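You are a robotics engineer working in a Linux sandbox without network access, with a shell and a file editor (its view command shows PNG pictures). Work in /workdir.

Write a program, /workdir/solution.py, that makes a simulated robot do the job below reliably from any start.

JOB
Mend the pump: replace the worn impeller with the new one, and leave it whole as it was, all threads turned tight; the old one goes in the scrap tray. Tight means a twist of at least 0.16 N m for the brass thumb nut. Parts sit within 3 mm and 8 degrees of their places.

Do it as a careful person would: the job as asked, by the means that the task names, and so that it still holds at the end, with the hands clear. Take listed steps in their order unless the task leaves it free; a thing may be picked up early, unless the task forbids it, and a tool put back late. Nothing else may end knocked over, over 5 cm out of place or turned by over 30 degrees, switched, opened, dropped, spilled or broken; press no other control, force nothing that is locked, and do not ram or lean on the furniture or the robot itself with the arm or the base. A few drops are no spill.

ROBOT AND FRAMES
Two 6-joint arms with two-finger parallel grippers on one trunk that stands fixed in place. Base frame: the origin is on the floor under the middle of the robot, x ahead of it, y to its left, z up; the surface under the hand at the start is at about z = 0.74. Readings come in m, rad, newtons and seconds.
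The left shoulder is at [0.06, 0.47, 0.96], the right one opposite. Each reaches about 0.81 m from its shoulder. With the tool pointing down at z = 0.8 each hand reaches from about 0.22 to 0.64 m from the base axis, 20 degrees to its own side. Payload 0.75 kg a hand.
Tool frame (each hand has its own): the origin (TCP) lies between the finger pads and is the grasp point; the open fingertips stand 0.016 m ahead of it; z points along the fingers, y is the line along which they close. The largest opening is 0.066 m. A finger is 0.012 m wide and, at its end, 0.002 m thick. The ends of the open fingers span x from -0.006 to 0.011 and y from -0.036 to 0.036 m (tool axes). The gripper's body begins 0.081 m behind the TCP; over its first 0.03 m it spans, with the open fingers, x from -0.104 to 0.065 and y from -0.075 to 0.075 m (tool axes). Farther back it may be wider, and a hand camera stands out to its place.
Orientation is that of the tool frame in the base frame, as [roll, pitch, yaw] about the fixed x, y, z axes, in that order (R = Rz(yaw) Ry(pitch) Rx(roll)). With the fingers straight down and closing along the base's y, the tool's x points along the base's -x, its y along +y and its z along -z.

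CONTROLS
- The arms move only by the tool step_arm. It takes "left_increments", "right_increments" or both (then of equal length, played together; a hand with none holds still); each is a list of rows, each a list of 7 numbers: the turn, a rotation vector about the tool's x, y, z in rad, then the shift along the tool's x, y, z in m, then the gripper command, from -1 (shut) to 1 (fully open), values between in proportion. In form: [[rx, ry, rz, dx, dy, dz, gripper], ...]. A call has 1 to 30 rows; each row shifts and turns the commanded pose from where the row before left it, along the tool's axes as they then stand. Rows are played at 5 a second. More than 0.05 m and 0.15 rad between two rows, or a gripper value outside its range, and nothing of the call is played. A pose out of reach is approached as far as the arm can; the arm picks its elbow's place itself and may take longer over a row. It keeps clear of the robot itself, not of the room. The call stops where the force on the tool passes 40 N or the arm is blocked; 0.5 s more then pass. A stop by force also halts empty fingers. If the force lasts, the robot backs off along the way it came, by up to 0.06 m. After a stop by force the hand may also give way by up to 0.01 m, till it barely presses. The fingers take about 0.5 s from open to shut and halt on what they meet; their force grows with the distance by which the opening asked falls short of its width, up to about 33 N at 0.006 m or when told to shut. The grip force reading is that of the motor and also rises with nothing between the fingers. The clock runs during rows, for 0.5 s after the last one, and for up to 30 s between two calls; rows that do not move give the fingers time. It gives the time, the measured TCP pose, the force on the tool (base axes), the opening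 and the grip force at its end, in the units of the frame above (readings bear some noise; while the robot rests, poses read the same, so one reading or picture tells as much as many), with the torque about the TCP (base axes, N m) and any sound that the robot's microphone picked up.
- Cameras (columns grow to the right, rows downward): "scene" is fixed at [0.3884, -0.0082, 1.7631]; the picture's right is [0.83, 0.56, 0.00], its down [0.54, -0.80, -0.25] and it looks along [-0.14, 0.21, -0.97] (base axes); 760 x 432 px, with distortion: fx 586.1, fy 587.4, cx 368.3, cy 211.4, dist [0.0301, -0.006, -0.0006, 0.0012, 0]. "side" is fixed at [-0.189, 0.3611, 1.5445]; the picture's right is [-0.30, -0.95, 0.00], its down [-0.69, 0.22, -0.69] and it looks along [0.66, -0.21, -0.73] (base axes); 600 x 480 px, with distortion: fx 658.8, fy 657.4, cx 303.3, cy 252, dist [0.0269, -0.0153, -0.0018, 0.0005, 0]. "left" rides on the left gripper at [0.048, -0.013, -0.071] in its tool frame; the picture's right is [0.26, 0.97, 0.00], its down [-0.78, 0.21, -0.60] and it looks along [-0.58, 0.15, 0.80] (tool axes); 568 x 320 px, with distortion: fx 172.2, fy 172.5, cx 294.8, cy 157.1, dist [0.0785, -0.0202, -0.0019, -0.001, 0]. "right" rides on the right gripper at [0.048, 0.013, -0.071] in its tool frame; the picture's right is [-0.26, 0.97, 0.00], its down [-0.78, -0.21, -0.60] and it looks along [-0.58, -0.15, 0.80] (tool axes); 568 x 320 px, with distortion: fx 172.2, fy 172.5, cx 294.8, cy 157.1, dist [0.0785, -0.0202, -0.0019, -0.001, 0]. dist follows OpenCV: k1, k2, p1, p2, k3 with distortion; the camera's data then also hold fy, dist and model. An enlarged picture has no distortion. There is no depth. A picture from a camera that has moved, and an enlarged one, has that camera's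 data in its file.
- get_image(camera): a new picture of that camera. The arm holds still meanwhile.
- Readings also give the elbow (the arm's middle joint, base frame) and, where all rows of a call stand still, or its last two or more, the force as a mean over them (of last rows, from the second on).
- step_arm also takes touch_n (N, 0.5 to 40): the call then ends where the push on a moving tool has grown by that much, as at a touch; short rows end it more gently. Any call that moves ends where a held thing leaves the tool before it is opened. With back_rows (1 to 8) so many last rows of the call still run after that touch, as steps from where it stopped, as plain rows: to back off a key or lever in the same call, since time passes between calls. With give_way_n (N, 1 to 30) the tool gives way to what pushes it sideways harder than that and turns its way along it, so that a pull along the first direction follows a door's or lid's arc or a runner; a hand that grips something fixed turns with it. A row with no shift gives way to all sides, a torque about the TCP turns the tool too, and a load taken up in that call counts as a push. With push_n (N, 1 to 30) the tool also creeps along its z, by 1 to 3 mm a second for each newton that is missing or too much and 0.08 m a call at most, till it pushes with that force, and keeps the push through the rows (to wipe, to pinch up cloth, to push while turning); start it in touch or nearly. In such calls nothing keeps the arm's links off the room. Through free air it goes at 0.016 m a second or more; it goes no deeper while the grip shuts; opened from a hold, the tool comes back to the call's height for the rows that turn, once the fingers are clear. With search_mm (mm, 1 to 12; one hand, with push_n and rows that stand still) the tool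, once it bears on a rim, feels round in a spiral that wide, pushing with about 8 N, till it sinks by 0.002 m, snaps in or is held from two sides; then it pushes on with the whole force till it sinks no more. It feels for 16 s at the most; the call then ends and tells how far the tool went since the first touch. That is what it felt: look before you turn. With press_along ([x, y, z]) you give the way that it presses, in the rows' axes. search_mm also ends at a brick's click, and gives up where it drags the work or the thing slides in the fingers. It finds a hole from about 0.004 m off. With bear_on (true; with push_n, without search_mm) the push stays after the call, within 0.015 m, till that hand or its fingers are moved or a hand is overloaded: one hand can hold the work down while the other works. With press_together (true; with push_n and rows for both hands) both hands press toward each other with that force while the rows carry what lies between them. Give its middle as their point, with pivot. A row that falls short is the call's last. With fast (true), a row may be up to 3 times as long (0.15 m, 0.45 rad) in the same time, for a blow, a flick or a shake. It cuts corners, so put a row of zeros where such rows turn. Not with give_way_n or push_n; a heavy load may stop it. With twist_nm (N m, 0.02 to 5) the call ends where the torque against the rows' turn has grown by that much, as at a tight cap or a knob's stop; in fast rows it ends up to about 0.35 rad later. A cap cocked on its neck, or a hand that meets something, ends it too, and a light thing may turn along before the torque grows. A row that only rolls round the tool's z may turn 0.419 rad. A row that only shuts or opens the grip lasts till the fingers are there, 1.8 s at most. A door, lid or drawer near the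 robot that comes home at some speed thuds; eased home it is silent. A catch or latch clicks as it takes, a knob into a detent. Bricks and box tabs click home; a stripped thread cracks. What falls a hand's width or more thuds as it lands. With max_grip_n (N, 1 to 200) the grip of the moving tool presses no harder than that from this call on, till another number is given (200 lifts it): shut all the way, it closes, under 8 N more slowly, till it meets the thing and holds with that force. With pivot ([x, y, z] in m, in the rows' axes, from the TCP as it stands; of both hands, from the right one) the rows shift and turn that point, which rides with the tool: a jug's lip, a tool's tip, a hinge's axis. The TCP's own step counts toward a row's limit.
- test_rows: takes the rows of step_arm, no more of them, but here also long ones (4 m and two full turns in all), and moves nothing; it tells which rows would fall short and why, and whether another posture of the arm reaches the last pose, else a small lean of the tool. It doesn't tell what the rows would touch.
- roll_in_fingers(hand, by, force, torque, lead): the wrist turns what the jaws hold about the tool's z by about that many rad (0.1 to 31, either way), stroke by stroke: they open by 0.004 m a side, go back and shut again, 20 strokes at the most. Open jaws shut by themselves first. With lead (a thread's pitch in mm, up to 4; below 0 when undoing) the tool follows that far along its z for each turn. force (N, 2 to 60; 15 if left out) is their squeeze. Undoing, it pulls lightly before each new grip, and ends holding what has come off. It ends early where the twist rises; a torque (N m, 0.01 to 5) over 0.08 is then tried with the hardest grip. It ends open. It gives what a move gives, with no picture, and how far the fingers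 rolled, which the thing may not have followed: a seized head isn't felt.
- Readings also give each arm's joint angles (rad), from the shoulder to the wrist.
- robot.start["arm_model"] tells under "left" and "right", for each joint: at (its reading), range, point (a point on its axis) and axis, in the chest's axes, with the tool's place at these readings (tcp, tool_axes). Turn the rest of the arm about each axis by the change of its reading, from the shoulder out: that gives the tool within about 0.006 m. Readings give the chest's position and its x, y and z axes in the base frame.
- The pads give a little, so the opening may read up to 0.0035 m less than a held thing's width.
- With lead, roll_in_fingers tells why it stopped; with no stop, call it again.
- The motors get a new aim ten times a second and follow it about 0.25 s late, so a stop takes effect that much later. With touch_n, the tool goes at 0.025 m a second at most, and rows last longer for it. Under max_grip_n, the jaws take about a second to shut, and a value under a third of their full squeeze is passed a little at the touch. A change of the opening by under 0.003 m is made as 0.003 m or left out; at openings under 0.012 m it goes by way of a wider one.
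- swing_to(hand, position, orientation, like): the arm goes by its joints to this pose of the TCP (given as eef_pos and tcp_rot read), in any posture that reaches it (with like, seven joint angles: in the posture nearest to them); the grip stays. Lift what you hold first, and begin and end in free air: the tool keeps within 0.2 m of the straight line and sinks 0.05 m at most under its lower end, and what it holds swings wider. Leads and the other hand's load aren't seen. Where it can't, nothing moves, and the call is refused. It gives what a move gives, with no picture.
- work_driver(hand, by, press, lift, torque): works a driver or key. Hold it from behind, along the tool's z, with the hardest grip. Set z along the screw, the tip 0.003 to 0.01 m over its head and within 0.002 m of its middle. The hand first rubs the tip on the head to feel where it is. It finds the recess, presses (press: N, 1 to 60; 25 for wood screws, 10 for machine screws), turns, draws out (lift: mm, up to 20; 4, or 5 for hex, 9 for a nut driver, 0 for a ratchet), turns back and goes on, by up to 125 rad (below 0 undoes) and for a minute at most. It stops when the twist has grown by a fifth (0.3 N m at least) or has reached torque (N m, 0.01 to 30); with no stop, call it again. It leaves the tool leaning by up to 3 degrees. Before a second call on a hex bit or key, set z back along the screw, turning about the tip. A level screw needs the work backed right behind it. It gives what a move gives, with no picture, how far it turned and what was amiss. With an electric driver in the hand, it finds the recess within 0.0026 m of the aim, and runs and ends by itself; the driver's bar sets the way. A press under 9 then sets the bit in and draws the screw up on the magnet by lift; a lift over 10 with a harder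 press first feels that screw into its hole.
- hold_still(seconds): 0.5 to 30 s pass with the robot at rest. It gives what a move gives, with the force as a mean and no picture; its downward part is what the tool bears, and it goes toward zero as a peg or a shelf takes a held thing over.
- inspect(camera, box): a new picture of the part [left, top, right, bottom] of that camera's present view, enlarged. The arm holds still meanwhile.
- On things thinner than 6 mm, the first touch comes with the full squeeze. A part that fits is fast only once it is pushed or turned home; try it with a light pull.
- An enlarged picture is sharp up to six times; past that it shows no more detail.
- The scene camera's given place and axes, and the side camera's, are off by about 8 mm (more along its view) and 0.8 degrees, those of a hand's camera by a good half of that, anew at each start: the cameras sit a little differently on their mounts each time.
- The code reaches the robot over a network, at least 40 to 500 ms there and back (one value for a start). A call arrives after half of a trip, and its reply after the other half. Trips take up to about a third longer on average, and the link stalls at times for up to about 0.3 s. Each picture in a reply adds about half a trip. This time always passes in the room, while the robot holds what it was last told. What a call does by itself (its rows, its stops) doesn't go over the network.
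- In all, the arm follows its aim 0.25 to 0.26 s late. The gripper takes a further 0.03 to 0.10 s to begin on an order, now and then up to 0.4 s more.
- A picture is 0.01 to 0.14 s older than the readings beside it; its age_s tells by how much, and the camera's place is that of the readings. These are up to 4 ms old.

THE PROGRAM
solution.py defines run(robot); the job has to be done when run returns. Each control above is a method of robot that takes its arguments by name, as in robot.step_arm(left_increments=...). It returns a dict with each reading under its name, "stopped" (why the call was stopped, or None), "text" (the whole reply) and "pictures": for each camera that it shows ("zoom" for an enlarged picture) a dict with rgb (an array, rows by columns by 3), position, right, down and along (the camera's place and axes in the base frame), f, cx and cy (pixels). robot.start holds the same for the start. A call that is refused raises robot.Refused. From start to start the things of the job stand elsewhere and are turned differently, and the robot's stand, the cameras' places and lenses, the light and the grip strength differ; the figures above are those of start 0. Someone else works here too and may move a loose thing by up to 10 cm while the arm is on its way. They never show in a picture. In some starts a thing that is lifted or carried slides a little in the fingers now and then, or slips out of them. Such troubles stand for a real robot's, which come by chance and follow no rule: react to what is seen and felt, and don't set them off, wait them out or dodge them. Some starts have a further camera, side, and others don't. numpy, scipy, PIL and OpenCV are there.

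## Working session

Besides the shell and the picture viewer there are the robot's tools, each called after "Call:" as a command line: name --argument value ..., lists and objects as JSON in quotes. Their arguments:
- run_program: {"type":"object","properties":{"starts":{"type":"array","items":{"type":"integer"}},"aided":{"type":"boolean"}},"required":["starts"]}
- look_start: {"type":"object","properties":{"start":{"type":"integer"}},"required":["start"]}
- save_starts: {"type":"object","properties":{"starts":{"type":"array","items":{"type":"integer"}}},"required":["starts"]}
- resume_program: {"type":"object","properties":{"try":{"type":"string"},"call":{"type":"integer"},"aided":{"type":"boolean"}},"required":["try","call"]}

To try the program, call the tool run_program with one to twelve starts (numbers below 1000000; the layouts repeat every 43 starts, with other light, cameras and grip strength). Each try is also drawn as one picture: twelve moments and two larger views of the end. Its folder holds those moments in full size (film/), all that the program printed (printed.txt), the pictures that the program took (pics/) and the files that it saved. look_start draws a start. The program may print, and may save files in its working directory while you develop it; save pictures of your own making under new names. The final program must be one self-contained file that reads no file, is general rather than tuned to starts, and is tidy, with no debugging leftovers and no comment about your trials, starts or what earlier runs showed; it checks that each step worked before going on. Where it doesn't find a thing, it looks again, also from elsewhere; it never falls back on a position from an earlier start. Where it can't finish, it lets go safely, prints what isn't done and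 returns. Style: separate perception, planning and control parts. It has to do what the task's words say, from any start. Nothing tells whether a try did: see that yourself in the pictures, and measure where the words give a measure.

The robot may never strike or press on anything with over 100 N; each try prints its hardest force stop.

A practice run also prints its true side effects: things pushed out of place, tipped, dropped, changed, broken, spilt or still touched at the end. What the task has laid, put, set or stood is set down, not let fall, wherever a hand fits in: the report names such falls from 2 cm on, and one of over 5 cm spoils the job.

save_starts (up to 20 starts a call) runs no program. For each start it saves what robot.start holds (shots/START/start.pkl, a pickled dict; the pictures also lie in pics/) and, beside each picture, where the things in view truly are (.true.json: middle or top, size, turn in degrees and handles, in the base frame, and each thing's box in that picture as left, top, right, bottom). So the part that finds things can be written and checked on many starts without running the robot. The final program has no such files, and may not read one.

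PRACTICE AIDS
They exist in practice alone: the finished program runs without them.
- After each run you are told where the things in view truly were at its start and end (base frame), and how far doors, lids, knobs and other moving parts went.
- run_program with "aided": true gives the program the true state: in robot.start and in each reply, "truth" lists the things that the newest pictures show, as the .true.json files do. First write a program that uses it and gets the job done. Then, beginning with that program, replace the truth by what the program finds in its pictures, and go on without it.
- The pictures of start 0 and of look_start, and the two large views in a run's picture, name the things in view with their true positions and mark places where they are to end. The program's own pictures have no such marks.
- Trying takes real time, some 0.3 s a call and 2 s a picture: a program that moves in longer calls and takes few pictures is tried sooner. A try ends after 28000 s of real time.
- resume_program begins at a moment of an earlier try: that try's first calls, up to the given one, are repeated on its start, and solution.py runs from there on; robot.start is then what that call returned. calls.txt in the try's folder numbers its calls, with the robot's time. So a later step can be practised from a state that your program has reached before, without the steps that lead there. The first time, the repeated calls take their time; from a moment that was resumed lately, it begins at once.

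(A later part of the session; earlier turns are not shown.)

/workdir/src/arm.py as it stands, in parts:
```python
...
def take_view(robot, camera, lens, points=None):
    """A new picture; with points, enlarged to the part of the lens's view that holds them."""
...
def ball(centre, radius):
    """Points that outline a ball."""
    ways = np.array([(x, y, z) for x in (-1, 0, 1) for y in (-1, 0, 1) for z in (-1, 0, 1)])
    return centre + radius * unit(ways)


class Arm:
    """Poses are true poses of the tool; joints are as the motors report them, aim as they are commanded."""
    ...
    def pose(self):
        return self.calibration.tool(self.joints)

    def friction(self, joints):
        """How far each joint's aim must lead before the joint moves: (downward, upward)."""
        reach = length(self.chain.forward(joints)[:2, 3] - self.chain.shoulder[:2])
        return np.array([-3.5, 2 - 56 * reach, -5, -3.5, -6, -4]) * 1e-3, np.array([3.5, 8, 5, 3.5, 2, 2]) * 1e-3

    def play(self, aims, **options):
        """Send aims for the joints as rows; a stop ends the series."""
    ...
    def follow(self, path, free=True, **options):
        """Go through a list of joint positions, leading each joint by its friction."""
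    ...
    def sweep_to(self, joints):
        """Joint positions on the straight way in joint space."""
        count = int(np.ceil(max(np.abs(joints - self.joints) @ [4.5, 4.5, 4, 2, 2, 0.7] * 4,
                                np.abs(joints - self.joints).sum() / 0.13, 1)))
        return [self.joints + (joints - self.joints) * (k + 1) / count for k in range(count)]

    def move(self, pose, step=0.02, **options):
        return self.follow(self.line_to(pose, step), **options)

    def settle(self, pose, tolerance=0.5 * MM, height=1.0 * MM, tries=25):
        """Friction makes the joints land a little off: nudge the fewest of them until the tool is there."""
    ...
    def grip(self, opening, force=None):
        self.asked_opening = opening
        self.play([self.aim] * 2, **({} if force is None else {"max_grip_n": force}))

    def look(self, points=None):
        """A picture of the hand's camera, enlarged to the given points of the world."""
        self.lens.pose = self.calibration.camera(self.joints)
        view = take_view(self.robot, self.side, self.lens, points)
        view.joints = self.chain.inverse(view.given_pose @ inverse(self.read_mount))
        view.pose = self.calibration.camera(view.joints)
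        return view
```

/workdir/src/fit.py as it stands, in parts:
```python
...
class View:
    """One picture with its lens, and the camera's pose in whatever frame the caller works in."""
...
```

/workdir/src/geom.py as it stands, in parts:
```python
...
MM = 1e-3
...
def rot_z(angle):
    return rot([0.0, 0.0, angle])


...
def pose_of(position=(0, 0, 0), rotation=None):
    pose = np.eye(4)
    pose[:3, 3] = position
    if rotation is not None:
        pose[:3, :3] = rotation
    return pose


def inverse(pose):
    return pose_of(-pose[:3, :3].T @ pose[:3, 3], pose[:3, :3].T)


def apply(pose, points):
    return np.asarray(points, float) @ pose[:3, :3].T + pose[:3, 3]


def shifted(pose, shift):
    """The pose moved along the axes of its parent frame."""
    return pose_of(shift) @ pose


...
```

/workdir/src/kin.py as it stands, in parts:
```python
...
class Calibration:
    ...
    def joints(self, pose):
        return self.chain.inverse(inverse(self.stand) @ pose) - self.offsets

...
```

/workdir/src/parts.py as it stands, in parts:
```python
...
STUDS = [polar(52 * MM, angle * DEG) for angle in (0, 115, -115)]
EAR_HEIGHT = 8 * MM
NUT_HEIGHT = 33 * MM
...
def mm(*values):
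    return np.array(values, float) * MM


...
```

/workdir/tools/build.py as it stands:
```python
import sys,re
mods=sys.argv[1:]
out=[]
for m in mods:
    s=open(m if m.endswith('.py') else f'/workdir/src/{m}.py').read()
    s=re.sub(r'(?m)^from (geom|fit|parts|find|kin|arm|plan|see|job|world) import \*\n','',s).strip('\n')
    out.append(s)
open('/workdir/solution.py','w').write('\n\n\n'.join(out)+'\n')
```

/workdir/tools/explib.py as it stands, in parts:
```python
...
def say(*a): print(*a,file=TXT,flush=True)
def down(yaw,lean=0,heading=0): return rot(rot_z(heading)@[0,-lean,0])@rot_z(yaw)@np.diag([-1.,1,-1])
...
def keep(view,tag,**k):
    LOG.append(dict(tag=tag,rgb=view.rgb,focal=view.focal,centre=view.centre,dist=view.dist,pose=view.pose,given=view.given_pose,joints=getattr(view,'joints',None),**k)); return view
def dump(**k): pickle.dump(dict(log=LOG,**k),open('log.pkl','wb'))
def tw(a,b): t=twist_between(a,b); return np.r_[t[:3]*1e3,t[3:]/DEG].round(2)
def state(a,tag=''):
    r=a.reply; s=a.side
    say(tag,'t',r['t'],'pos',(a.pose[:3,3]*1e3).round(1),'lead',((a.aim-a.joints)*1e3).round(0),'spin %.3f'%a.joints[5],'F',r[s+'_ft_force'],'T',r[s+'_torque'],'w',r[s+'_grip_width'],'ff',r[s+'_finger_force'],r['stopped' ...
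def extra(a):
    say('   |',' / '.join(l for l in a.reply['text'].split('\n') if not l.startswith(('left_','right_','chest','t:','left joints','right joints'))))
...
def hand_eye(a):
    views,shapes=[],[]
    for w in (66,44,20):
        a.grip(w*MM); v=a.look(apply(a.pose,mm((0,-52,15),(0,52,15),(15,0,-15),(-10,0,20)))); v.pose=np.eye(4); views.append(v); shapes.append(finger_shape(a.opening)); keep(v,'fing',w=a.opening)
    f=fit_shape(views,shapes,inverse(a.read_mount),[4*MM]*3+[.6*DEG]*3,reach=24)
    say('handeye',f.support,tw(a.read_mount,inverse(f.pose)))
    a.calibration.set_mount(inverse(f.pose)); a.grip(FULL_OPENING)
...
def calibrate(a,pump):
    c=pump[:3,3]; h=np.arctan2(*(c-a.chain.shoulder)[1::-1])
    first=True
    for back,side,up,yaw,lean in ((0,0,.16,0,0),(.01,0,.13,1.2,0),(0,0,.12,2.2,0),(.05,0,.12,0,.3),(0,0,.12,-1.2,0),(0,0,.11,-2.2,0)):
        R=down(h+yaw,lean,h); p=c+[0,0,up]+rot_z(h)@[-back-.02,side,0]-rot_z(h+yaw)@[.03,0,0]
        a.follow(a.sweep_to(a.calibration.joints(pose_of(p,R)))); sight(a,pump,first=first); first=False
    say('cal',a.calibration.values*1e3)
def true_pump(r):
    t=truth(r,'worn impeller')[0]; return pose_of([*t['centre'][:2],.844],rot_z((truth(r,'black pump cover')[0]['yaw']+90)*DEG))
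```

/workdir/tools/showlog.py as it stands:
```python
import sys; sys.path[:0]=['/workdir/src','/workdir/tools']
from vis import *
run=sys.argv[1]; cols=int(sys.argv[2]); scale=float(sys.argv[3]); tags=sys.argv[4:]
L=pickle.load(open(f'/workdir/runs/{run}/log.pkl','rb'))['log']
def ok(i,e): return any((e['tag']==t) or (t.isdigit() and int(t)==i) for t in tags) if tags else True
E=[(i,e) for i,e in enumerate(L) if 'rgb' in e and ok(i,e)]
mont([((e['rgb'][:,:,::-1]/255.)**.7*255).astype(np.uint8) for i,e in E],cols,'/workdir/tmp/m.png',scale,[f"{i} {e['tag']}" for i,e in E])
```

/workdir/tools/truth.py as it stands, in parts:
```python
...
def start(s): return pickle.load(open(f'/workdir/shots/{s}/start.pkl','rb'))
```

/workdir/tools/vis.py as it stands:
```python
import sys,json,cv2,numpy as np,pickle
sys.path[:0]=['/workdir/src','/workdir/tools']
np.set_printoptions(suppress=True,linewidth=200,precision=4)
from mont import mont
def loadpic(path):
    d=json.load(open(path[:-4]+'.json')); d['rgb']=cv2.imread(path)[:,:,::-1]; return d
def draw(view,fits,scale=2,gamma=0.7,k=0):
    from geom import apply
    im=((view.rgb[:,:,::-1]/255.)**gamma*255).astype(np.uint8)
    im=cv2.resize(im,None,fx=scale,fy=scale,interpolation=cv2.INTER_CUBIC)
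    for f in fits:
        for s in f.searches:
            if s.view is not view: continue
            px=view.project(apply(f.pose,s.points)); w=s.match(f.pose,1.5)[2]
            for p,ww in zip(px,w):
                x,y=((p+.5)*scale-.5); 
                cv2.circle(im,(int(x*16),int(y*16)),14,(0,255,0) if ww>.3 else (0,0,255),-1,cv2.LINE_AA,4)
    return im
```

Call:
run_program --starts '[7]' --aided true

```text
start 7: the program ran to its end; ended at 202 s after 57 calls; force stops 0; side effects: pump nut1 is still touched; pump cover is still touched; picture: runs/009_start7/film.png
truly, at the start (base frame, m): new impeller middle [0.43, 0.262, 0.754], turned -102.0 degrees; black pump cover middle [0.374, 0.1, 0.872], turned -90.0 degrees; brass thumb nut middle [0.431, 0.1, 0.868], turned -90.0 degrees; brass thumb nut middle [0.357, 0.147, 0.868], turned -90.0 degrees; brass thumb nut middle [0.357, 0.053, 0.868], turned -90.0 degrees; worn impeller middle [0.379, 0.1, 0.861], turned -90.0 degrees; pump scrap top [0.389, -0.2, 0.744], turned -90.0 degrees; scrap tray middle [0.389, -0.2, 0.757], turned -90.0 degrees
truly, at the end (base frame, m): new impeller middle [0.43, 0.262, 0.754], turned -102.0 degrees; black pump cover middle [0.374, 0.1, 0.872], turned -90.0 degrees; brass thumb nut middle [0.431, 0.1, 0.868], turned -90.0 degrees; brass thumb nut middle [0.357, 0.147, 0.869], turned 153.0 degrees; brass thumb nut middle [0.357, 0.053, 0.868], turned -90.0 degrees; worn impeller middle [0.379, 0.1, 0.861], turned -90.0 degrees; pump scrap top [0.389, -0.2, 0.744], turned -90.0 degrees; spa pump leaflet middle [0.664, 0.044, 0.873], turned -87.0 degrees; scrap tray middle [0.389, -0.2, 0.757], turned -90.0 degrees
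```

```bash
cd /workdir && tail -n +9 runs/009_start7/log.txt | cut -c1-420; python tools/showlog.py 009_start7 3 1 9 10 11 12 13 14 15 16 17
```

```text
cal [-9.8837 -0.0619 -5.7823 74.6351 30.3598  4.3823  6.1607  4.7955 -0.6178 -2.023  -0.6331  9.8838  0.3216  0.0506 -0.0038  1.6442 -1.2072 -1.204 ]
sight 0.64 1171 [ 0.8   0.57 -0.54  1.97 -0.04  0.51]
True
 t 75.8 pos [356.8 147.5 906.2] lead [ -1. -28.   3.   1.  -8.  -4.] spin -0.022 F [5.1, -5.9, -4.1] T [0.01, -0.1, 0.0] w 0.0398 ff 0.0 
 t 77.5 pos [357.5 147.2 887.6] lead [  7.   8.   5. -10.  -6.  13.] spin -0.027 F [2.3, -1.4, 5.4] T [0.2, 0.31, 0.01] w 0.0398 ff 0.0 
True
 t 90.3 pos [357.3 147.5 887. ] lead [  4.  14.   1.  -4.   4. -11.] spin -0.011 F [-2.6, 1.8, 2.8] T [0.05, 0.11, 0.09] w 0.0398 ff 0.1 
[ 0.3   0.34 -0.04 -0.18 -0.32  0.25]
gripped t 91.8 pos [357.6 147.8 886.8] lead [ 4. 13.  2. -1.  2. -7.] spin -0.014 F [-3.5, 3.1, 4.5] T [0.02, -0.06, 0.06] w 0.023 ff 33.4 
roll t 176.2 pos [359.9 145.4 873.7] lead [   25.   -44.    45.   -51.   -31. -3073.] spin 3.052 F [3.1, -4.4, 1.3] T [0.27, 0.16, -0.01] w 0.0659 ff 0.1 
   | fingers rolled: -4.311 / strokes: 6
   truth [('new impel', [0.43, 0.262, 0.754], -102.0, 0), ('black pum', [0.374, 0.1, 0.872], -90.0, 0), ('brass thu', [0.431, 0.1, 0.868], -90.0, 0), ('brass thu', [0.357, 0.147, 0.869], 150.0, 0), ('brass thu', [0.357, 0.053, 0.868], -90.0, 0), ('worn impe', [0.379, 0.1, 0.861], -90.0, 0)]
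roll t 201.1 pos [359.4 145.9 873.4] lead [   34.   -42.    41.   -73.   -28. -3080.] spin 3.059 F [1.2, -5.1, -1.1] T [0.52, 0.02, -0.06] w 0.0183 ff 32.6 the arm has no room for the strokes
   | fingers rolled: -0.052 / strokes: 3 / stopped: the arm has no room for the strokes
   truth [('new impel', [0.43, 0.262, 0.754], -102.0, 0), ('black pum', [0.374, 0.1, 0.872], -90.0, 0), ('brass thu', [0.431, 0.1, 0.868], -90.0, 0), ('brass thu', [0.357, 0.147, 0.869], 153.0, 0), ('brass thu', [0.357, 0.053, 0.868], -90.0, 0), ('worn impe', [0.379, 0.1, 0.861], -90.0, 0)]
```

View /workdir/tmp/m.png

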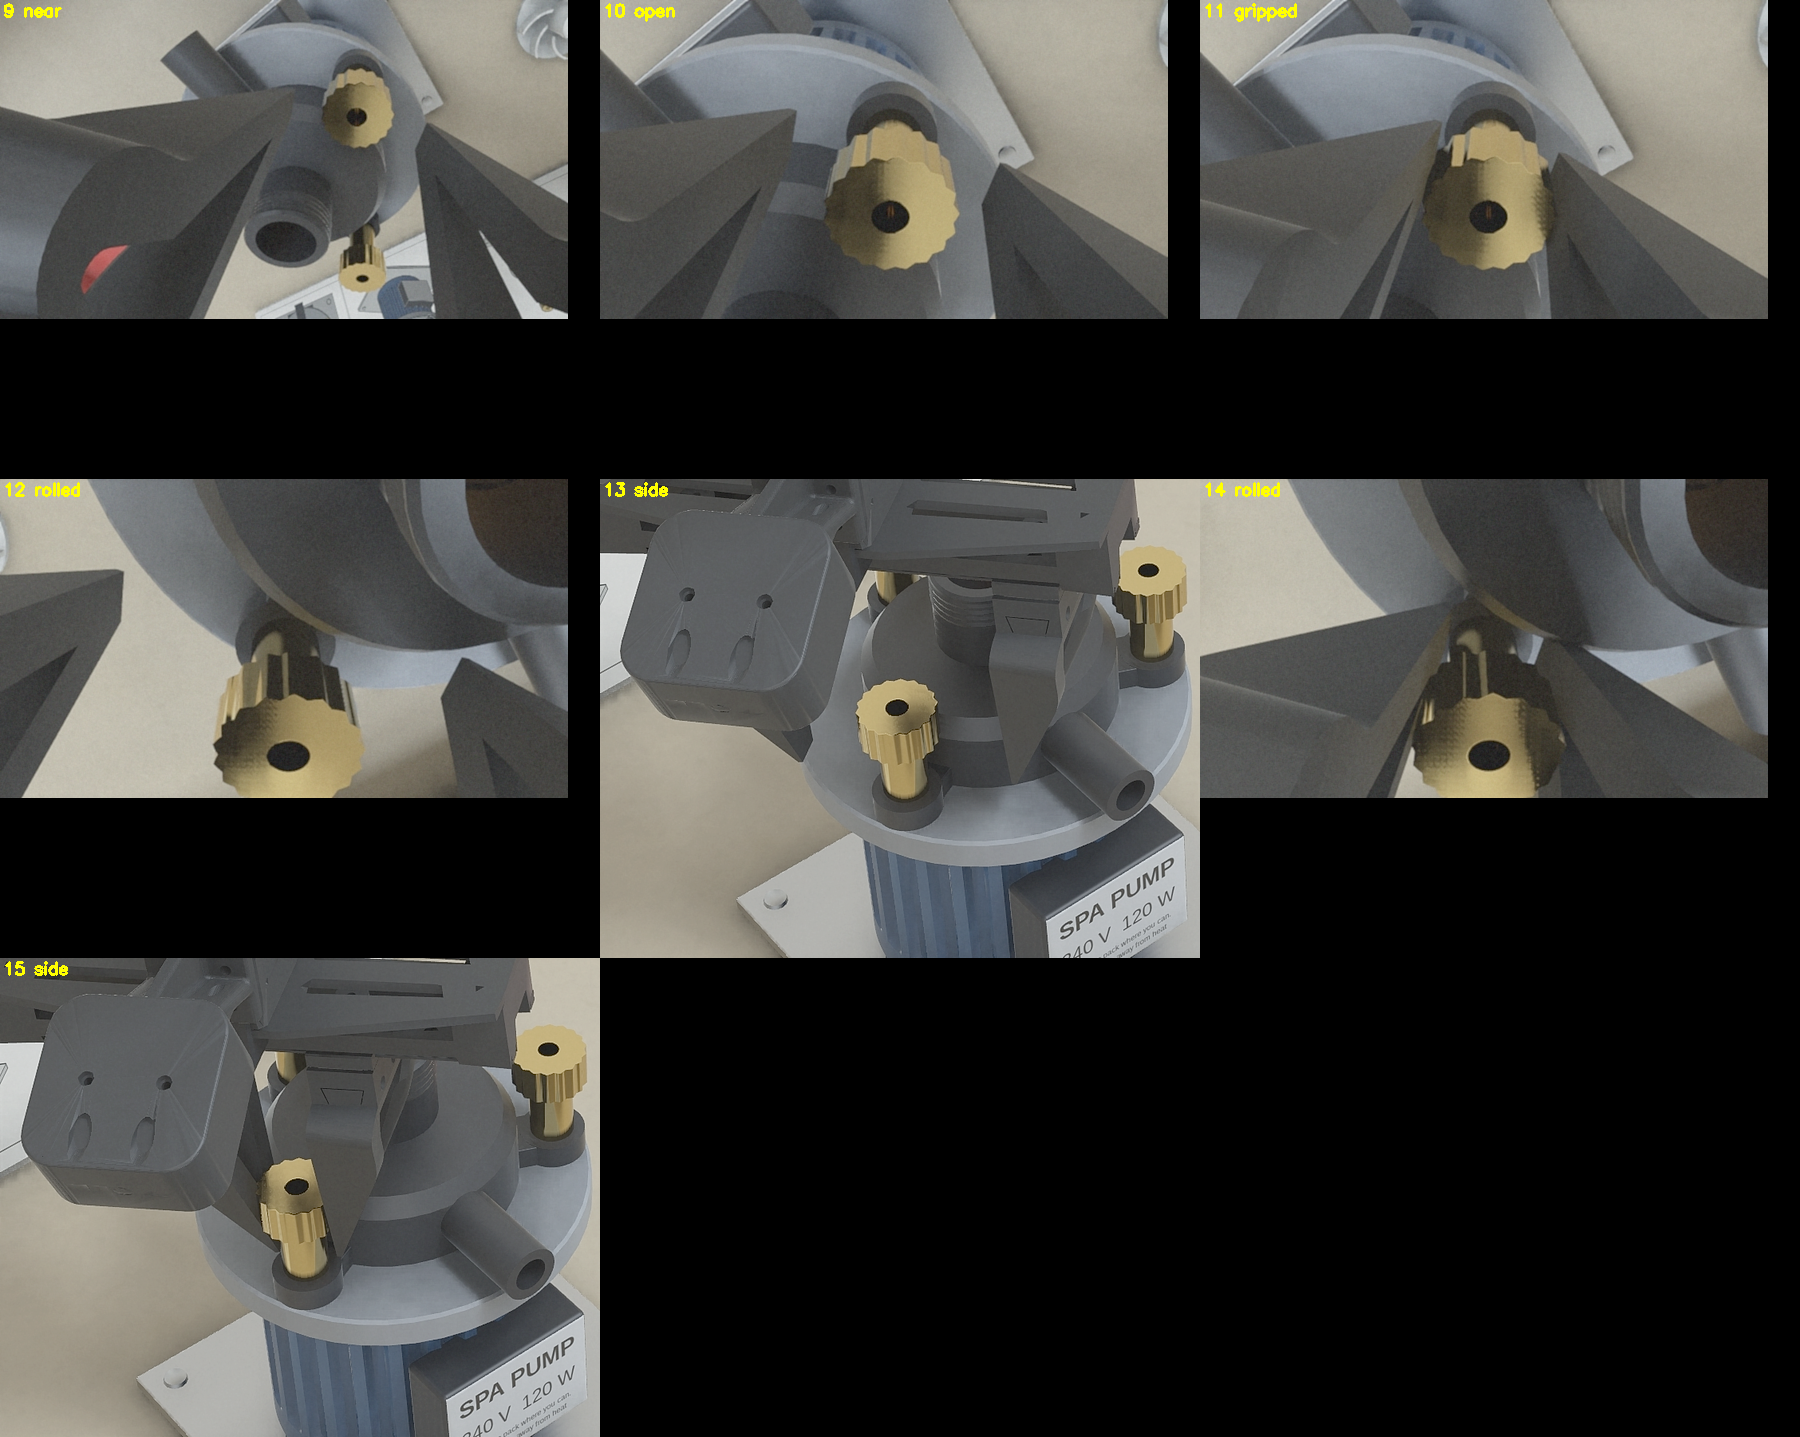

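```bash
cd /workdir && cat >> tools/explib.py <<'E'
def tt(a,cam='side'):
    r=a.robot.get_image(camera=cam); say('   truth',[(t['name'][:9],t['centre'],t.get('yaw'),t.get('tilt')) for t in r['truth'] if 'nut' in t['name'] or 'cover' in t['name'] or 'imp' in t['name']]); return r
def held(a): return apply(a.pose,ball(mm(0,0,20),32*MM))
def relax(a):
    lo,hi=a.friction(a.joints); a.play([a.joints+(lo+hi)/2]*2)
def spin(a,to,step=.4,**k):
    n=max(1,int(np.ceil(abs(to-a.aim[5])/step))); aims=[np.r_[a.aim[:5],a.aim[5]+(to-a.aim[5])*(i+1)/n] for i in range(n)]
    return a.play(aims+aims[-1:],**k)
def setup(robot):
    L,R=Arm(robot,'left'),Arm(robot,'right')
    pump=true_pump(robot.start); c=pump[:3,3]
    R.follow(R.sweep_to(R.chain.inverse(pose_of([0.25,-0.45,1.05],down(0.)))))
    a=L; h=np.arctan2(*(c-a.chain.shoulder)[1::-1])
    a.follow(a.sweep_to(a.chain.inverse(pose_of([0.34,0.40,.98],down(0.))))); state(a)
    hand_eye(a); calibrate(a,pump)
    return L,R,pump,h
def tool_at(a,p,spin_,lean=0):
    h=np.arctan2(*(p-a.chain.shoulder)[1::-1]); T=pose_of(p,down(h,lean,h)); q=a.calibration.joints(T)
    return T@pose_of(rotation=rot_z((spin_-q[5])*a.chain.signs[5]))
E
cat > tmp/e3.py <<'E'
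def run(robot):
    L,R,pump,h=setup(robot); a=L
    top=apply(pump,STUDS[1]+[0,0,EAR_HEIGHT+NUT_HEIGHT])
    side=View(robot.start['pictures']['side'])
    goal=tool_at(a,top+[0,0,.006],-2.9)
    a.follow(a.sweep_to(a.calibration.joints(shifted(goal,[0,0,.06])))); a.grip(.034)
    a.move(shifted(goal,[0,0,.02])); a.settle(shifted(goal,[0,0,.02]),1*MM)
    a.move(goal,.005); say(a.settle(goal)); relax(a); state(a); say(tw(goal,a.pose)); keep(a.look(held(a)),'open')
    a.grip(0,60); state(a,'gripped'); keep(a.look(held(a)),'gripped')
    for i in range(14): spin(a,a.aim[5]+.015); state(a,'loosen')
    for i in range(9):
        spin(a,2.9); state(a,'turned'); extra(a); tt(a)
        v=keep(a.look(held(a)),'turned',tool=a.pose)
        z=a.pose[2,3]; lo,hi=a.friction(a.joints)
        a.move(shifted(a.pose,[0,0,.002]),free=False); state(a,'pull')
        a.move(shifted(a.pose,[0,0,.002]),free=False); state(a,'pull')
        a.move(shifted(a.pose,[0,0,.002]),free=False); state(a,'pull')
        if a.pose[2,3]>z+.003: break
        relax(a); a.grip(.034); spin(a,-2.9); state(a,'back')
        goal=shifted(goal,[0,0,.001]); a.settle(goal,.7*MM); relax(a); a.grip(0); state(a,'grip')
    keep(take_view(robot,'side',side,ball(top,.06)),'side')
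    for i in range(3):
        a.move(shifted(a.pose,[0,0,.012])); state(a,'lift'); tt(a); keep(a.look(held(a)),'lift',tool=a.pose); keep(take_view(robot,'side',side,ball(top,.06)),'side')
    dump(cal=a.calibration.values,mount=a.calibration.first_mount)
E
python tools/build.py geom fit parts find kin arm tools/explib.py tmp/e3.py
```

```text
(no output)
```

Call:
run_program --starts '[7]' --aided true

```text
start 7: the program ran to its end; ended at 321 s after 237 calls; force stops 0; side effects: pump nut1 is still touched; picture: runs/010_start7/film.png
truly, at the start (base frame, m): new impeller middle [0.43, 0.262, 0.754], turned -102.0 degrees; black pump cover middle [0.374, 0.1, 0.872], turned -90.0 degrees; brass thumb nut middle [0.431, 0.1, 0.868], turned -90.0 degrees; brass thumb nut middle [0.357, 0.147, 0.868], turned -90.0 degrees; brass thumb nut middle [0.357, 0.053, 0.868], turned -90.0 degrees; worn impeller middle [0.379, 0.1, 0.861], turned -90.0 degrees; pump scrap top [0.389, -0.2, 0.744], turned -90.0 degrees; scrap tray middle [0.389, -0.2, 0.757], turned -90.0 degrees
truly, at the end (base frame, m): new impeller middle [0.43, 0.262, 0.754], turned -102.0 degrees; black pump cover middle [0.374, 0.1, 0.872], turned -90.0 degrees; brass thumb nut middle [0.431, 0.1, 0.868], turned -90.0 degrees; brass thumb nut middle [0.355, 0.149, 0.906], turned 33.0 degrees; brass thumb nut middle [0.357, 0.053, 0.868], turned -90.0 degrees; worn impeller middle [0.379, 0.1, 0.861], turned -90.0 degrees; pump scrap top [0.389, -0.2, 0.744], turned -90.0 degrees; spa pump leaflet middle [0.664, 0.044, 0.873], turned -87.0 degrees; scrap tray middle [0.389, -0.2, 0.757], turned -90.0 degrees
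```

```bash
cd /workdir && tail -n +9 runs/010_start7/log.txt | cut -c1-420 | sed -E "s/\('new impel[^)]*\), \('black pum[^)]*\), //"; python tools/showlog.py 010_start7 3 1 gripped lift side
```

```text
cal [-10.0709  -0.3929  -4.6238  74.0573  28.1423   3.977    5.7925   4.7156   0.2609  -1.1642   0.4836  10.071    0.3335   0.0509  -0.0063   1.9157  -0.9816  -1.2322]
True
 t 94.6 pos [356.9 147.5 890.6] lead [ 0. -7. -1. -1. -3. -0.] spin -2.896 F [3.2, -5.4, 2.1] T [0.06, 0.04, 0.01] w 0.0337 ff 0.0 
[-0.16  0.33 -0.41  0.1  -0.13  0.07]
gripped t 96.1 pos [357.2 147.8 890.3] lead [ 1. -8. -1. -1. -2.  0.] spin -2.897 F [2.1, -0.4, 1.0] T [0.18, -0.13, 0.01] w 0.0225 ff 33.1 
loosen t 97.3 pos [357.2 147.8 890.3] lead [ 1. -7. -3. -1. -0.  4.] spin -2.885 F [0.1, -0.6, 1.3] T [-0.18, -0.07, -0.07] w 0.0225 ff 33.3 
loosen t 98.4 pos [357.1 147.8 890.3] lead [ 1. -7. -2. -0. -2.  4.] spin -2.871 F [0.1, 0.8, -0.4] T [-0.22, -0.04, -0.08] w 0.0224 ff 32.8 
loosen t 99.4 pos [357.1 147.8 890.3] lead [ 1. -8. -1. -0. -3.  9.] spin -2.861 F [0.3, 0.2, -0.5] T [-0.2, -0.07, -0.1] w 0.0224 ff 33.2 
loosen t 100.5 pos [357.2 147.7 890.2] lead [ 1. -7. -3.  1.  1. -2.] spin -2.835 F [6.5, -7.2, 6.3] T [0.31, 0.31, 0.07] w 0.0223 ff 32.9 
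loosen t 101.5 pos [357.2 147.7 890.3] lead [ 1. -7. -2. -0. -0.  2.] spin -2.824 F [-0.6, 0.8, -0.3] T [-0.17, -0.17, -0.09] w 0.0223 ff 32.5 
loosen t 102.6 pos [357.1 147.7 890.3] lead [ 1. -7. -3. -0.  0.  3.] spin -2.810 F [0.2, 0.6, 0.0] T [-0.2, -0.1, -0.05] w 0.0221 ff 32.9 
loosen t 103.7 pos [357.1 147.7 890.3] lead [ 1. -7. -2. -1. -1.  4.] spin -2.796 F [0.6, 0.6, 0.0] T [-0.16, -0.16, -0.02] w 0.022 ff 33.0 
loosen t 104.7 pos [357.  147.7 890.3] lead [ 1. -7. -3. -1. -1.  4.] spin -2.780 F [-3.8, 4.9, 0.1] T [-0.25, -0.27, -0.05] w 0.0218 ff 33.2 
loosen t 105.8 pos [357.1 147.7 890.3] lead [ 1. -7. -2. -0. -1. -3.] spin -2.759 F [-2.2, 3.6, -0.2] T [-0.09, -0.05, 0.05] w 0.0216 ff 33.0 
loosen t 106.8 pos [357.1 147.7 890.3] lead [ 1. -8. -1. -0. -3. -0.] spin -2.747 F [0.7, 0.0, -1.0] T [-0.09, -0.03, -0.08] w 0.0216 ff 32.9 
loosen t 107.9 pos [357.1 147.7 890.3] lead [ 1. -7. -3. -1.  0.  5.] spin -2.737 F [-0.3, -0.1, 0.5] T [-0.16, -0.07, -0.11] w 0.0214 ff 32.8 
loosen t 108.9 pos [357.1 147.7 890.3] lead [ 1. -7. -2. -1. -1.  9.] spin -2.726 F [-0.3, 0.2, 0.8] T [-0.13, -0.04, -0.09] w 0.0214 ff 33.2 
loosen t 110.0 pos [357.1 147.6 890.3] lead [ 1. -8. -1.  0. -2.  4.] spin -2.706 F [7.0, -7.8, 4.2] T [0.28, 0.35, -0.03] w 0.0214 ff 32.7 
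loosen t 111.0 pos [357.  147.6 890.3] lead [ 1. -7. -2. -1. -1.  6.] spin -2.693 F [-0.4, -0.3, -0.6] T [-0.05, -0.11, -0.11] w 0.0214 ff 32.9 
turned t 114.7 pos [357.7 148.1 890.8] lead [ 3. -6. -2. -1. -2.  9.] spin 2.891 F [-2.1, 2.3, -0.1] T [-0.22, -0.45, -0.11] w 0.0213 ff 33.4 
   | 
   truth [('brass thu', [0.431, 0.1, 0.868], -90.0, 0), ('brass thu', [0.357, 0.147, 0.869], -130.0, 0), ('brass thu', [0.357, 0.053, 0.868], -90.0, 0), ('worn impe', [0.379, 0.1, 0.861], -90.0, 0)]
pull t 116.2 pos [357.3 148.4 891. ] lead [  3. -24. -10.  -1.   8.   6.] spin 2.894 F [0.8, -0.6, -10.2] T [-0.24, -0.48, -0.11] w 0.0213 ff 33.5 
pull t 117.3 pos [357.2 148.4 891. ] lead [  3. -28. -11.  -3.  10.   7.] spin 2.893 F [-0.9, 0.7, -15.8] T [-0.33, -0.5, -0.12] w 0.0213 ff 33.2 
pull t 118.3 pos [357.  148.5 891.2] lead [  3. -31. -13.  -3.  14.   5.] spin 2.895 F [-3.2, 3.8, -20.1] T [-0.34, -0.43, -0.13] w 0.0213 ff 33.6 
back t 124.3 pos [356.6 149.4 890. ] lead [ 1. -8. -4. -1. -0. -6.] spin -2.894 F [-0.9, -0.2, -1.2] T [-0.02, -0.06, 0.02] w 0.0343 ff 0.1 
grip t 150.2 pos [358.5 147.1 891.2] lead [ 2. -8.  1.  2.  2. -1.] spin -2.906 F [-6.0, 7.8, -0.3] T [-0.18, -0.42, -0.05] w 0.0228 ff 33.0 
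turned t 154.0 pos [358.3 146.9 892.1] lead [ 0. -7.  3.  5. -1.  4.] spin 2.896 F [0.2, 2.5, -0.1] T [0.01, 0.18, -0.05] w 0.0228 ff 33.0 
   | 
   truth [('brass thu', [0.431, 0.1, 0.868], -90.0, 0), ('brass thu', [0.357, 0.147, 0.87], -159.0, 0), ('brass thu', [0.357, 0.053, 0.868], -90.0, 0), ('worn impe', [0.379, 0.1, 0.861], -90.0, 0)]
pull t 155.5 pos [358.1 146.8 892.2] lead [  0. -26.  -7.   3.   7.   4.] spin 2.896 F [-4.7, 5.1, -16.6] T [-0.22, -0.44, -0.06] w 0.0228 ff 32.9 
pull t 156.5 pos [358.1 146.9 892.3] lead [  1. -28. -11.   3.  12.   4.] spin 2.896 F [-6.3, 6.2, -20.0] T [-0.25, -0.44, -0.06] w 0.0228 ff 32.9 
pull t 157.6 pos [358.1 146.9 892.4] lead [  0. -32. -11.   3.  15.   4.] spin 2.896 F [-6.0, 5.9, -19.5] T [-0.27, -0.45, -0.04] w 0.0228 ff 32.7 
back t 163.8 pos [360.3 145.9 894.2] lead [ 1. -7.  6.  3. -0. -4.] spin -2.896 F [-1.3, 1.8, -1.8] T [0.03, 0.03, 0.01] w 0.0337 ff 0.1 
grip t 176.7 pos [357.2 147.8 892.5] lead [-1. -8.  2.  2. -4. -4.] spin -2.902 F [-2.1, 2.4, 0.2] T [-0.32, -0.23, -0.13] w 0.0225 ff 33.0 
turned t 180.8 pos [358.  147.7 893. ] lead [ 1. -8.  3.  0. -4. -1.] spin 2.901 F [0.9, -0.7, 1.1] T [-0.24, -0.1, -0.06] w 0.0224 ff 32.5 
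   | 
   truth [('brass thu', [0.431, 0.1, 0.868], -90.0, 0), ('brass thu', [0.357, 0.147, 0.871], 177.0, 0), ('brass thu', [0.357, 0.053, 0.868], -90.0, 0), ('worn impe', [0.379, 0.1, 0.861], -90.0, 0)]
pull t 182.3 pos [357.6 147.8 893.2] lead [  1. -25.  -7.   1.   5.  -4.] spin 2.904 F [-1.0, 3.8, -15.0] T [-0.32, -0.32, -0.06] w 0.0223 ff 33.5 
pull t 183.4 pos [357.2 148.4 893.6] lead [  1. -27. -11.   1.   8.  -4.] spin 2.904 F [-2.1, 2.2, -17.2] T [-0.25, -0.44, -0.08] w 0.0214 ff 32.5 
pull t 184.5 pos [357.1 148.4 893.8] lead [  1. -30. -13.   0.  12.  -1.] spin 2.901 F [-4.0, 5.4, -21.8] T [-0.29, -0.44, -0.08] w 0.0214 ff 33.2 
back t 190.6 pos [357.3 148.5 894. ] lead [  1.  -7.  -0.  -1.  -1. -12.] spin -2.888 F [-1.8, 1.6, -2.8] T [-0.23, -0.16, 0.05] w 0.0344 ff 0.0 
grip t 204.6 pos [356.9 148.2 893.7] lead [ 1. -7. -0. -1. -6. -1.] spin -2.896 F [-0.8, 1.2, -0.7] T [-0.02, -0.04, 0.01] w 0.023 ff 33.1 
turned t 208.5 pos [357.6 148.1 894.6] lead [ 1. -7.  3. -0. -9.  9.] spin 2.891 F [-2.5, 4.0, -2.9] T [-0.25, -0.27, -0.1] w 0.0227 ff 32.4 
   | 
   truth [('brass thu', [0.431, 0.1, 0.868], -90.0, 0), ('brass thu', [0.357, 0.147, 0.872], 153.0, 0), ('brass thu', [0.357, 0.053, 0.868], -90.0, 0), ('worn impe', [0.379, 0.1, 0.861], -90.0, 0)]
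pull t 210.0 pos [357.4 148.2 894.7] lead [  1. -26.  -7.   0.   5.   5.] spin 2.895 F [2.7, -2.4, -13.5] T [0.05, -0.12, -0.08] w 0.0227 ff 32.7 
pull t 211.0 pos [357.3 148.1 894.7] lead [  1. -29. -10.   0.  10.   3.] spin 2.897 F [0.4, -0.3, -16.5] T [-0.29, -0.37, -0.1] w 0.0227 ff 32.6 
pull t 212.1 pos [357.1 148.3 894.9] lead [  1. -31. -12.  -1.  14.   5.] spin 2.895 F [-0.7, 0.1, -18.2] T [-0.31, -0.42, -0.07] w 0.0225 ff 32.5 
back t 218.2 pos [356.8 148.7 895.4] lead [ 0. -7.  1. -0. -6. -5.] spin -2.895 F [-2.5, 3.2, -1.9] T [-0.11, -0.16, -0.02] w 0.0336 ff 0.2 
grip t 222.7 pos [357.5 147.6 895.8] lead [ 0. -7.  1. -0. -3. -1.] spin -2.903 F [1.6, -2.1, -0.5] T [0.04, 0.0, -0.05] w 0.0228 ff 33.4 
turned t 226.5 pos [357.7 147.7 896.5] lead [ 1. -6.  1. -0. -4.  2.] spin 2.898 F [-1.4, 1.9, 0.3] T [-0.26, -0.28, -0.13] w 0.0228 ff 33.1 
   | 
   truth [('brass thu', [0.431, 0.1, 0.868], -90.0, 0), ('brass thu', [0.357, 0.147, 0.873], 125.0, 0), ('brass thu', [0.357, 0.053, 0.868], -90.0, 0), ('worn impe', [0.379, 0.1, 0.861], -90.0, 0)]
pull t 228.1 pos [357.3 147.8 896.6] lead [  0. -26.  -7.   0.   5.   1.] spin 2.899 F [1.7, -1.6, -12.7] T [0.08, -0.16, -0.08] w 0.0228 ff 32.9 
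pull t 229.1 pos [357.3 147.8 896.6] lead [  0. -28. -10.   0.  11.   1.] spin 2.899 F [1.2, -1.6, -14.9] T [-0.22, -0.39, -0.09] w 0.0228 ff 32.8 
pull t 230.1 pos [357.4 148.1 897.2] lead [  1. -31. -10.  -1.  11.   6.] spin 2.893 F [-2.4, 2.2, -18.1] T [-0.32, -0.38, -0.13] w 0.0228 ff 32.7 
back t 236.3 pos [357.3 148.6 897.9] lead [ 1. -6.  0. -0. -5. -7.] spin -2.893 F [-3.8, 5.4, -2.3] T [-0.1, -0.12, -0.01] w 0.0337 ff 0.1 
grip t 248.3 pos [358.3 147.5 895.6] lead [ 2. -7. -3.  2.  7. -1.] spin -2.912 F [1.4, -2.4, -0.2] T [0.14, -0.02, 0.03] w 0.0214 ff 32.8 
turned t 252.2 pos [358.1 147.5 896.2] lead [ 1. -6. -3.  2.  6. -1.] spin 2.901 F [0.0, 0.7, 0.1] T [-0.16, -0.13, 0.0] w 0.0214 ff 33.3 
   | 
   truth [('brass thu', [0.431, 0.1, 0.868], -90.0, 0), ('brass thu', [0.357, 0.147, 0.874], 97.0, 0), ('brass thu', [0.357, 0.053, 0.868], -90.0, 0), ('worn impe', [0.379, 0.1, 0.861], -90.0, 0)]
pull t 253.7 pos [358.  147.5 896.3] lead [  1. -25.  -8.   2.  11.  -1.] spin 2.901 F [5.0, -7.2, -6.3] T [0.08, -0.19, 0.0] w 0.0214 ff 33.2 
pull t 254.8 pos [357.9 147.5 896.3] lead [  1. -28. -12.   2.  17.  -1.] spin 2.901 F [0.5, -0.2, -13.3] T [-0.29, -0.46, -0.07] w 0.0213 ff 32.3 
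pull t 255.8 pos [357.8 147.5 896.4] lead [  1. -31. -13.   3.  20.  -1.] spin 2.901 F [3.2, -5.1, -15.5] T [-0.27, -0.46, -0.05] w 0.0213 ff 32.7 
back t 262.1 pos [359.3 147.8 896.4] lead [ 1. -6. -2.  5.  4. -9.] spin -2.891 F [3.7, -4.5, 1.3] T [0.29, 0.23, 0.05] w 0.0343 ff 0.1 
grip t 265.5 pos [357.5 147.8 896.7] lead [ 1. -7.  0. -0. -2.  2.] spin -2.909 F [3.4, -3.5, 1.1] T [0.22, 0.14, -0.05] w 0.023 ff 33.4 
turned t 269.4 pos [358.2 147.8 896.9] lead [ 2. -6. -0.  0.  1.  7.] spin 2.893 F [2.1, -0.6, 1.5] T [-0.16, -0.23, -0.09] w 0.023 ff 32.6 
   | 
   truth [('brass thu', [0.431, 0.1, 0.868], -90.0, 0), ('brass thu', [0.357, 0.147, 0.875], 68.0, 1), ('brass thu', [0.357, 0.053, 0.868], -90.0, 0), ('worn impe', [0.379, 0.1, 0.861], -90.0, 0)]
pull t 270.8 pos [358.1 147.8 897.1] lead [  1. -25.  -8.   0.   7.   5.] spin 2.895 F [2.0, -2.6, -5.1] T [-0.17, -0.23, -0.04] w 0.023 ff 32.8 
pull t 271.9 pos [357.8 148.3 897.4] lead [  2. -27. -11.  -1.  10.   7.] spin 2.893 F [0.1, -1.7, -8.0] T [-0.24, -0.3, 0.0] w 0.023 ff 33.0 
pull t 272.9 pos [357.6 148.3 898.3] lead [  2. -28. -13.  -1.  13.   7.] spin 2.893 F [2.0, -1.4, -7.9] T [-0.37, -0.29, 0.02] w 0.023 ff 33.2 
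back t 279.1 pos [357.9 147.7 898.5] lead [ 0. -7.  0. -1.  1.  6.] spin -2.906 F [3.8, -3.9, 1.1] T [0.33, 0.15, 0.03] w 0.0339 ff 0.1 
grip t 282.4 pos [358.  146.9 898.2] lead [ 0. -7. -1.  2.  3. -2.] spin -2.901 F [3.9, -3.4, 0.8] T [0.26, 0.15, -0.01] w 0.0216 ff 33.1 
turned t 286.4 pos [357.5 147.  898.4] lead [-0. -7. -2.  2.  1.  4.] spin 2.896 F [2.7, -3.7, 0.6] T [0.23, 0.06, -0.06] w 0.0214 ff 32.9 
   | 
   truth [('brass thu', [0.431, 0.1, 0.868], -90.0, 0), ('brass thu', [0.356, 0.147, 0.875], 47.0, 2), ('brass thu', [0.357, 0.053, 0.868], -90.0, 0), ('worn impe', [0.379, 0.1, 0.861], -90.0, 0)]
pull t 287.9 pos [357.5 147.  898.6] lead [  0. -26.  -7.   1.   6.  -0.] spin 2.900 F [2.6, -1.8, -5.6] T [-0.15, -0.25, -0.04] w 0.0214 ff 33.1 
pull t 288.9 pos [357.5 147.1 899.2] lead [ -0. -28.  -8.   2.   8.  -1.] spin 2.901 F [-0.6, -1.0, -8.9] T [-0.27, -0.29, -0.06] w 0.0214 ff 32.9 
pull t 290.0 pos [357.3 147.4 900.1] lead [  1. -30.  -9.   0.   9.   1.] spin 2.899 F [1.3, -0.9, -6.9] T [-0.24, -0.29, -0.08] w 0.0214 ff 33.1 
back t 296.1 pos [357.3 147.7 899.4] lead [ -0.  -7.  -3.   2.   2. -10.] spin -2.890 F [-1.4, 0.9, -0.6] T [-0.04, 0.0, 0.03] w 0.0344 ff 0.0 
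grip t 298.4 pos [357.5 147.5 899.4] lead [-0. -7. -1.  1.  0. -2.] spin -2.890 F [3.5, -2.9, 2.1] T [0.26, 0.23, 0.05] w 0.0227 ff 32.5 
turned t 302.3 pos [357.5 148.3 899.7] lead [ 1. -6. -1.  1. -2.  3.] spin 2.897 F [-2.3, 3.0, 0.5] T [-0.19, -0.14, 0.01] w 0.0227 ff 33.2 
   | 
   truth [('brass thu', [0.431, 0.1, 0.868], -90.0, 0), ('brass thu', [0.357, 0.147, 0.875], 19.0, 0), ('brass thu', [0.357, 0.053, 0.868], -90.0, 0), ('worn impe', [0.379, 0.1, 0.861], -90.0, 0)]
pull t 303.9 pos [357.3 148.2 899.9] lead [  1. -25.  -7.  -1.   6.   1.] spin 2.899 F [5.1, -7.5, -1.4] T [0.06, 0.0, 0.02] w 0.0227 ff 33.0 
pull t 304.9 pos [357.5 148.1 900.3] lead [  1. -28.  -9.  -1.  10.   1.] spin 2.899 F [1.3, -1.4, -6.2] T [-0.28, -0.27, -0.04] w 0.0227 ff 32.0 
pull t 306.0 pos [357.3 148.4 901.8] lead [  1. -28. -10.  -1.  11.   2.] spin 2.898 F [0.5, -1.1, -8.3] T [-0.25, -0.27, -0.01] w 0.0227 ff 33.1 
back t 312.1 pos [357.8 148.3 901.5] lead [  1.  -8.  -0.  -0.   0. -11.] spin -2.889 F [2.2, -1.2, -0.3] T [-0.01, 0.07, 0.04] w 0.0337 ff 0.1 
grip t 315.5 pos [357.1 147.2 899.6] lead [ 1. -8. -0. -2. -2.  1.] spin -2.911 F [2.6, -3.6, 0.3] T [0.19, 0.05, -0.04] w 0.0225 ff 33.0 
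lift t 316.8 pos [356.1 148.1 906.7] lead [  1. -23.  -5.  -2.   2.   5.] spin -2.913 F [-0.6, -0.8, -8.3] T [-0.21, -0.26, -0.03] w 0.0224 ff 32.2 
   truth [('brass thu', [0.431, 0.1, 0.868], -90.0, 0), ('brass thu', [0.356, 0.148, 0.882], 24.0, 2), ('brass thu', [0.357, 0.053, 0.868], -90.0, 0), ('worn impe', [0.379, 0.1, 0.861], -90.0, 0)]
lift t 318.5 pos [356.5 149.  918.2] lead [  2. -23.  -5.   1.   2.   2.] spin -2.911 F [0.2, -1.0, -9.0] T [-0.25, -0.24, 0.0] w 0.0223 ff 33.0 
   truth [('brass thu', [0.431, 0.1, 0.868], -90.0, 0), ('brass thu', [0.356, 0.149, 0.894], 25.0, 3), ('brass thu', [0.357, 0.053, 0.868], -90.0, 0), ('worn impe', [0.379, 0.1, 0.861], -90.0, 0)]
lift t 320.3 pos [356.1 149.2 930.5] lead [  2. -23.  -5.   0.   2.   7.] spin -2.915 F [0.5, -1.0, -8.3] T [-0.2, -0.3, -0.03] w 0.0214 ff 32.8 
   truth [('brass thu', [0.431, 0.1, 0.868], -90.0, 0), ('brass thu', [0.355, 0.149, 0.905], 33.0, 4), ('brass thu', [0.357, 0.053, 0.868], -90.0, 0), ('worn impe', [0.379, 0.1, 0.861], -90.0, 0)]
```

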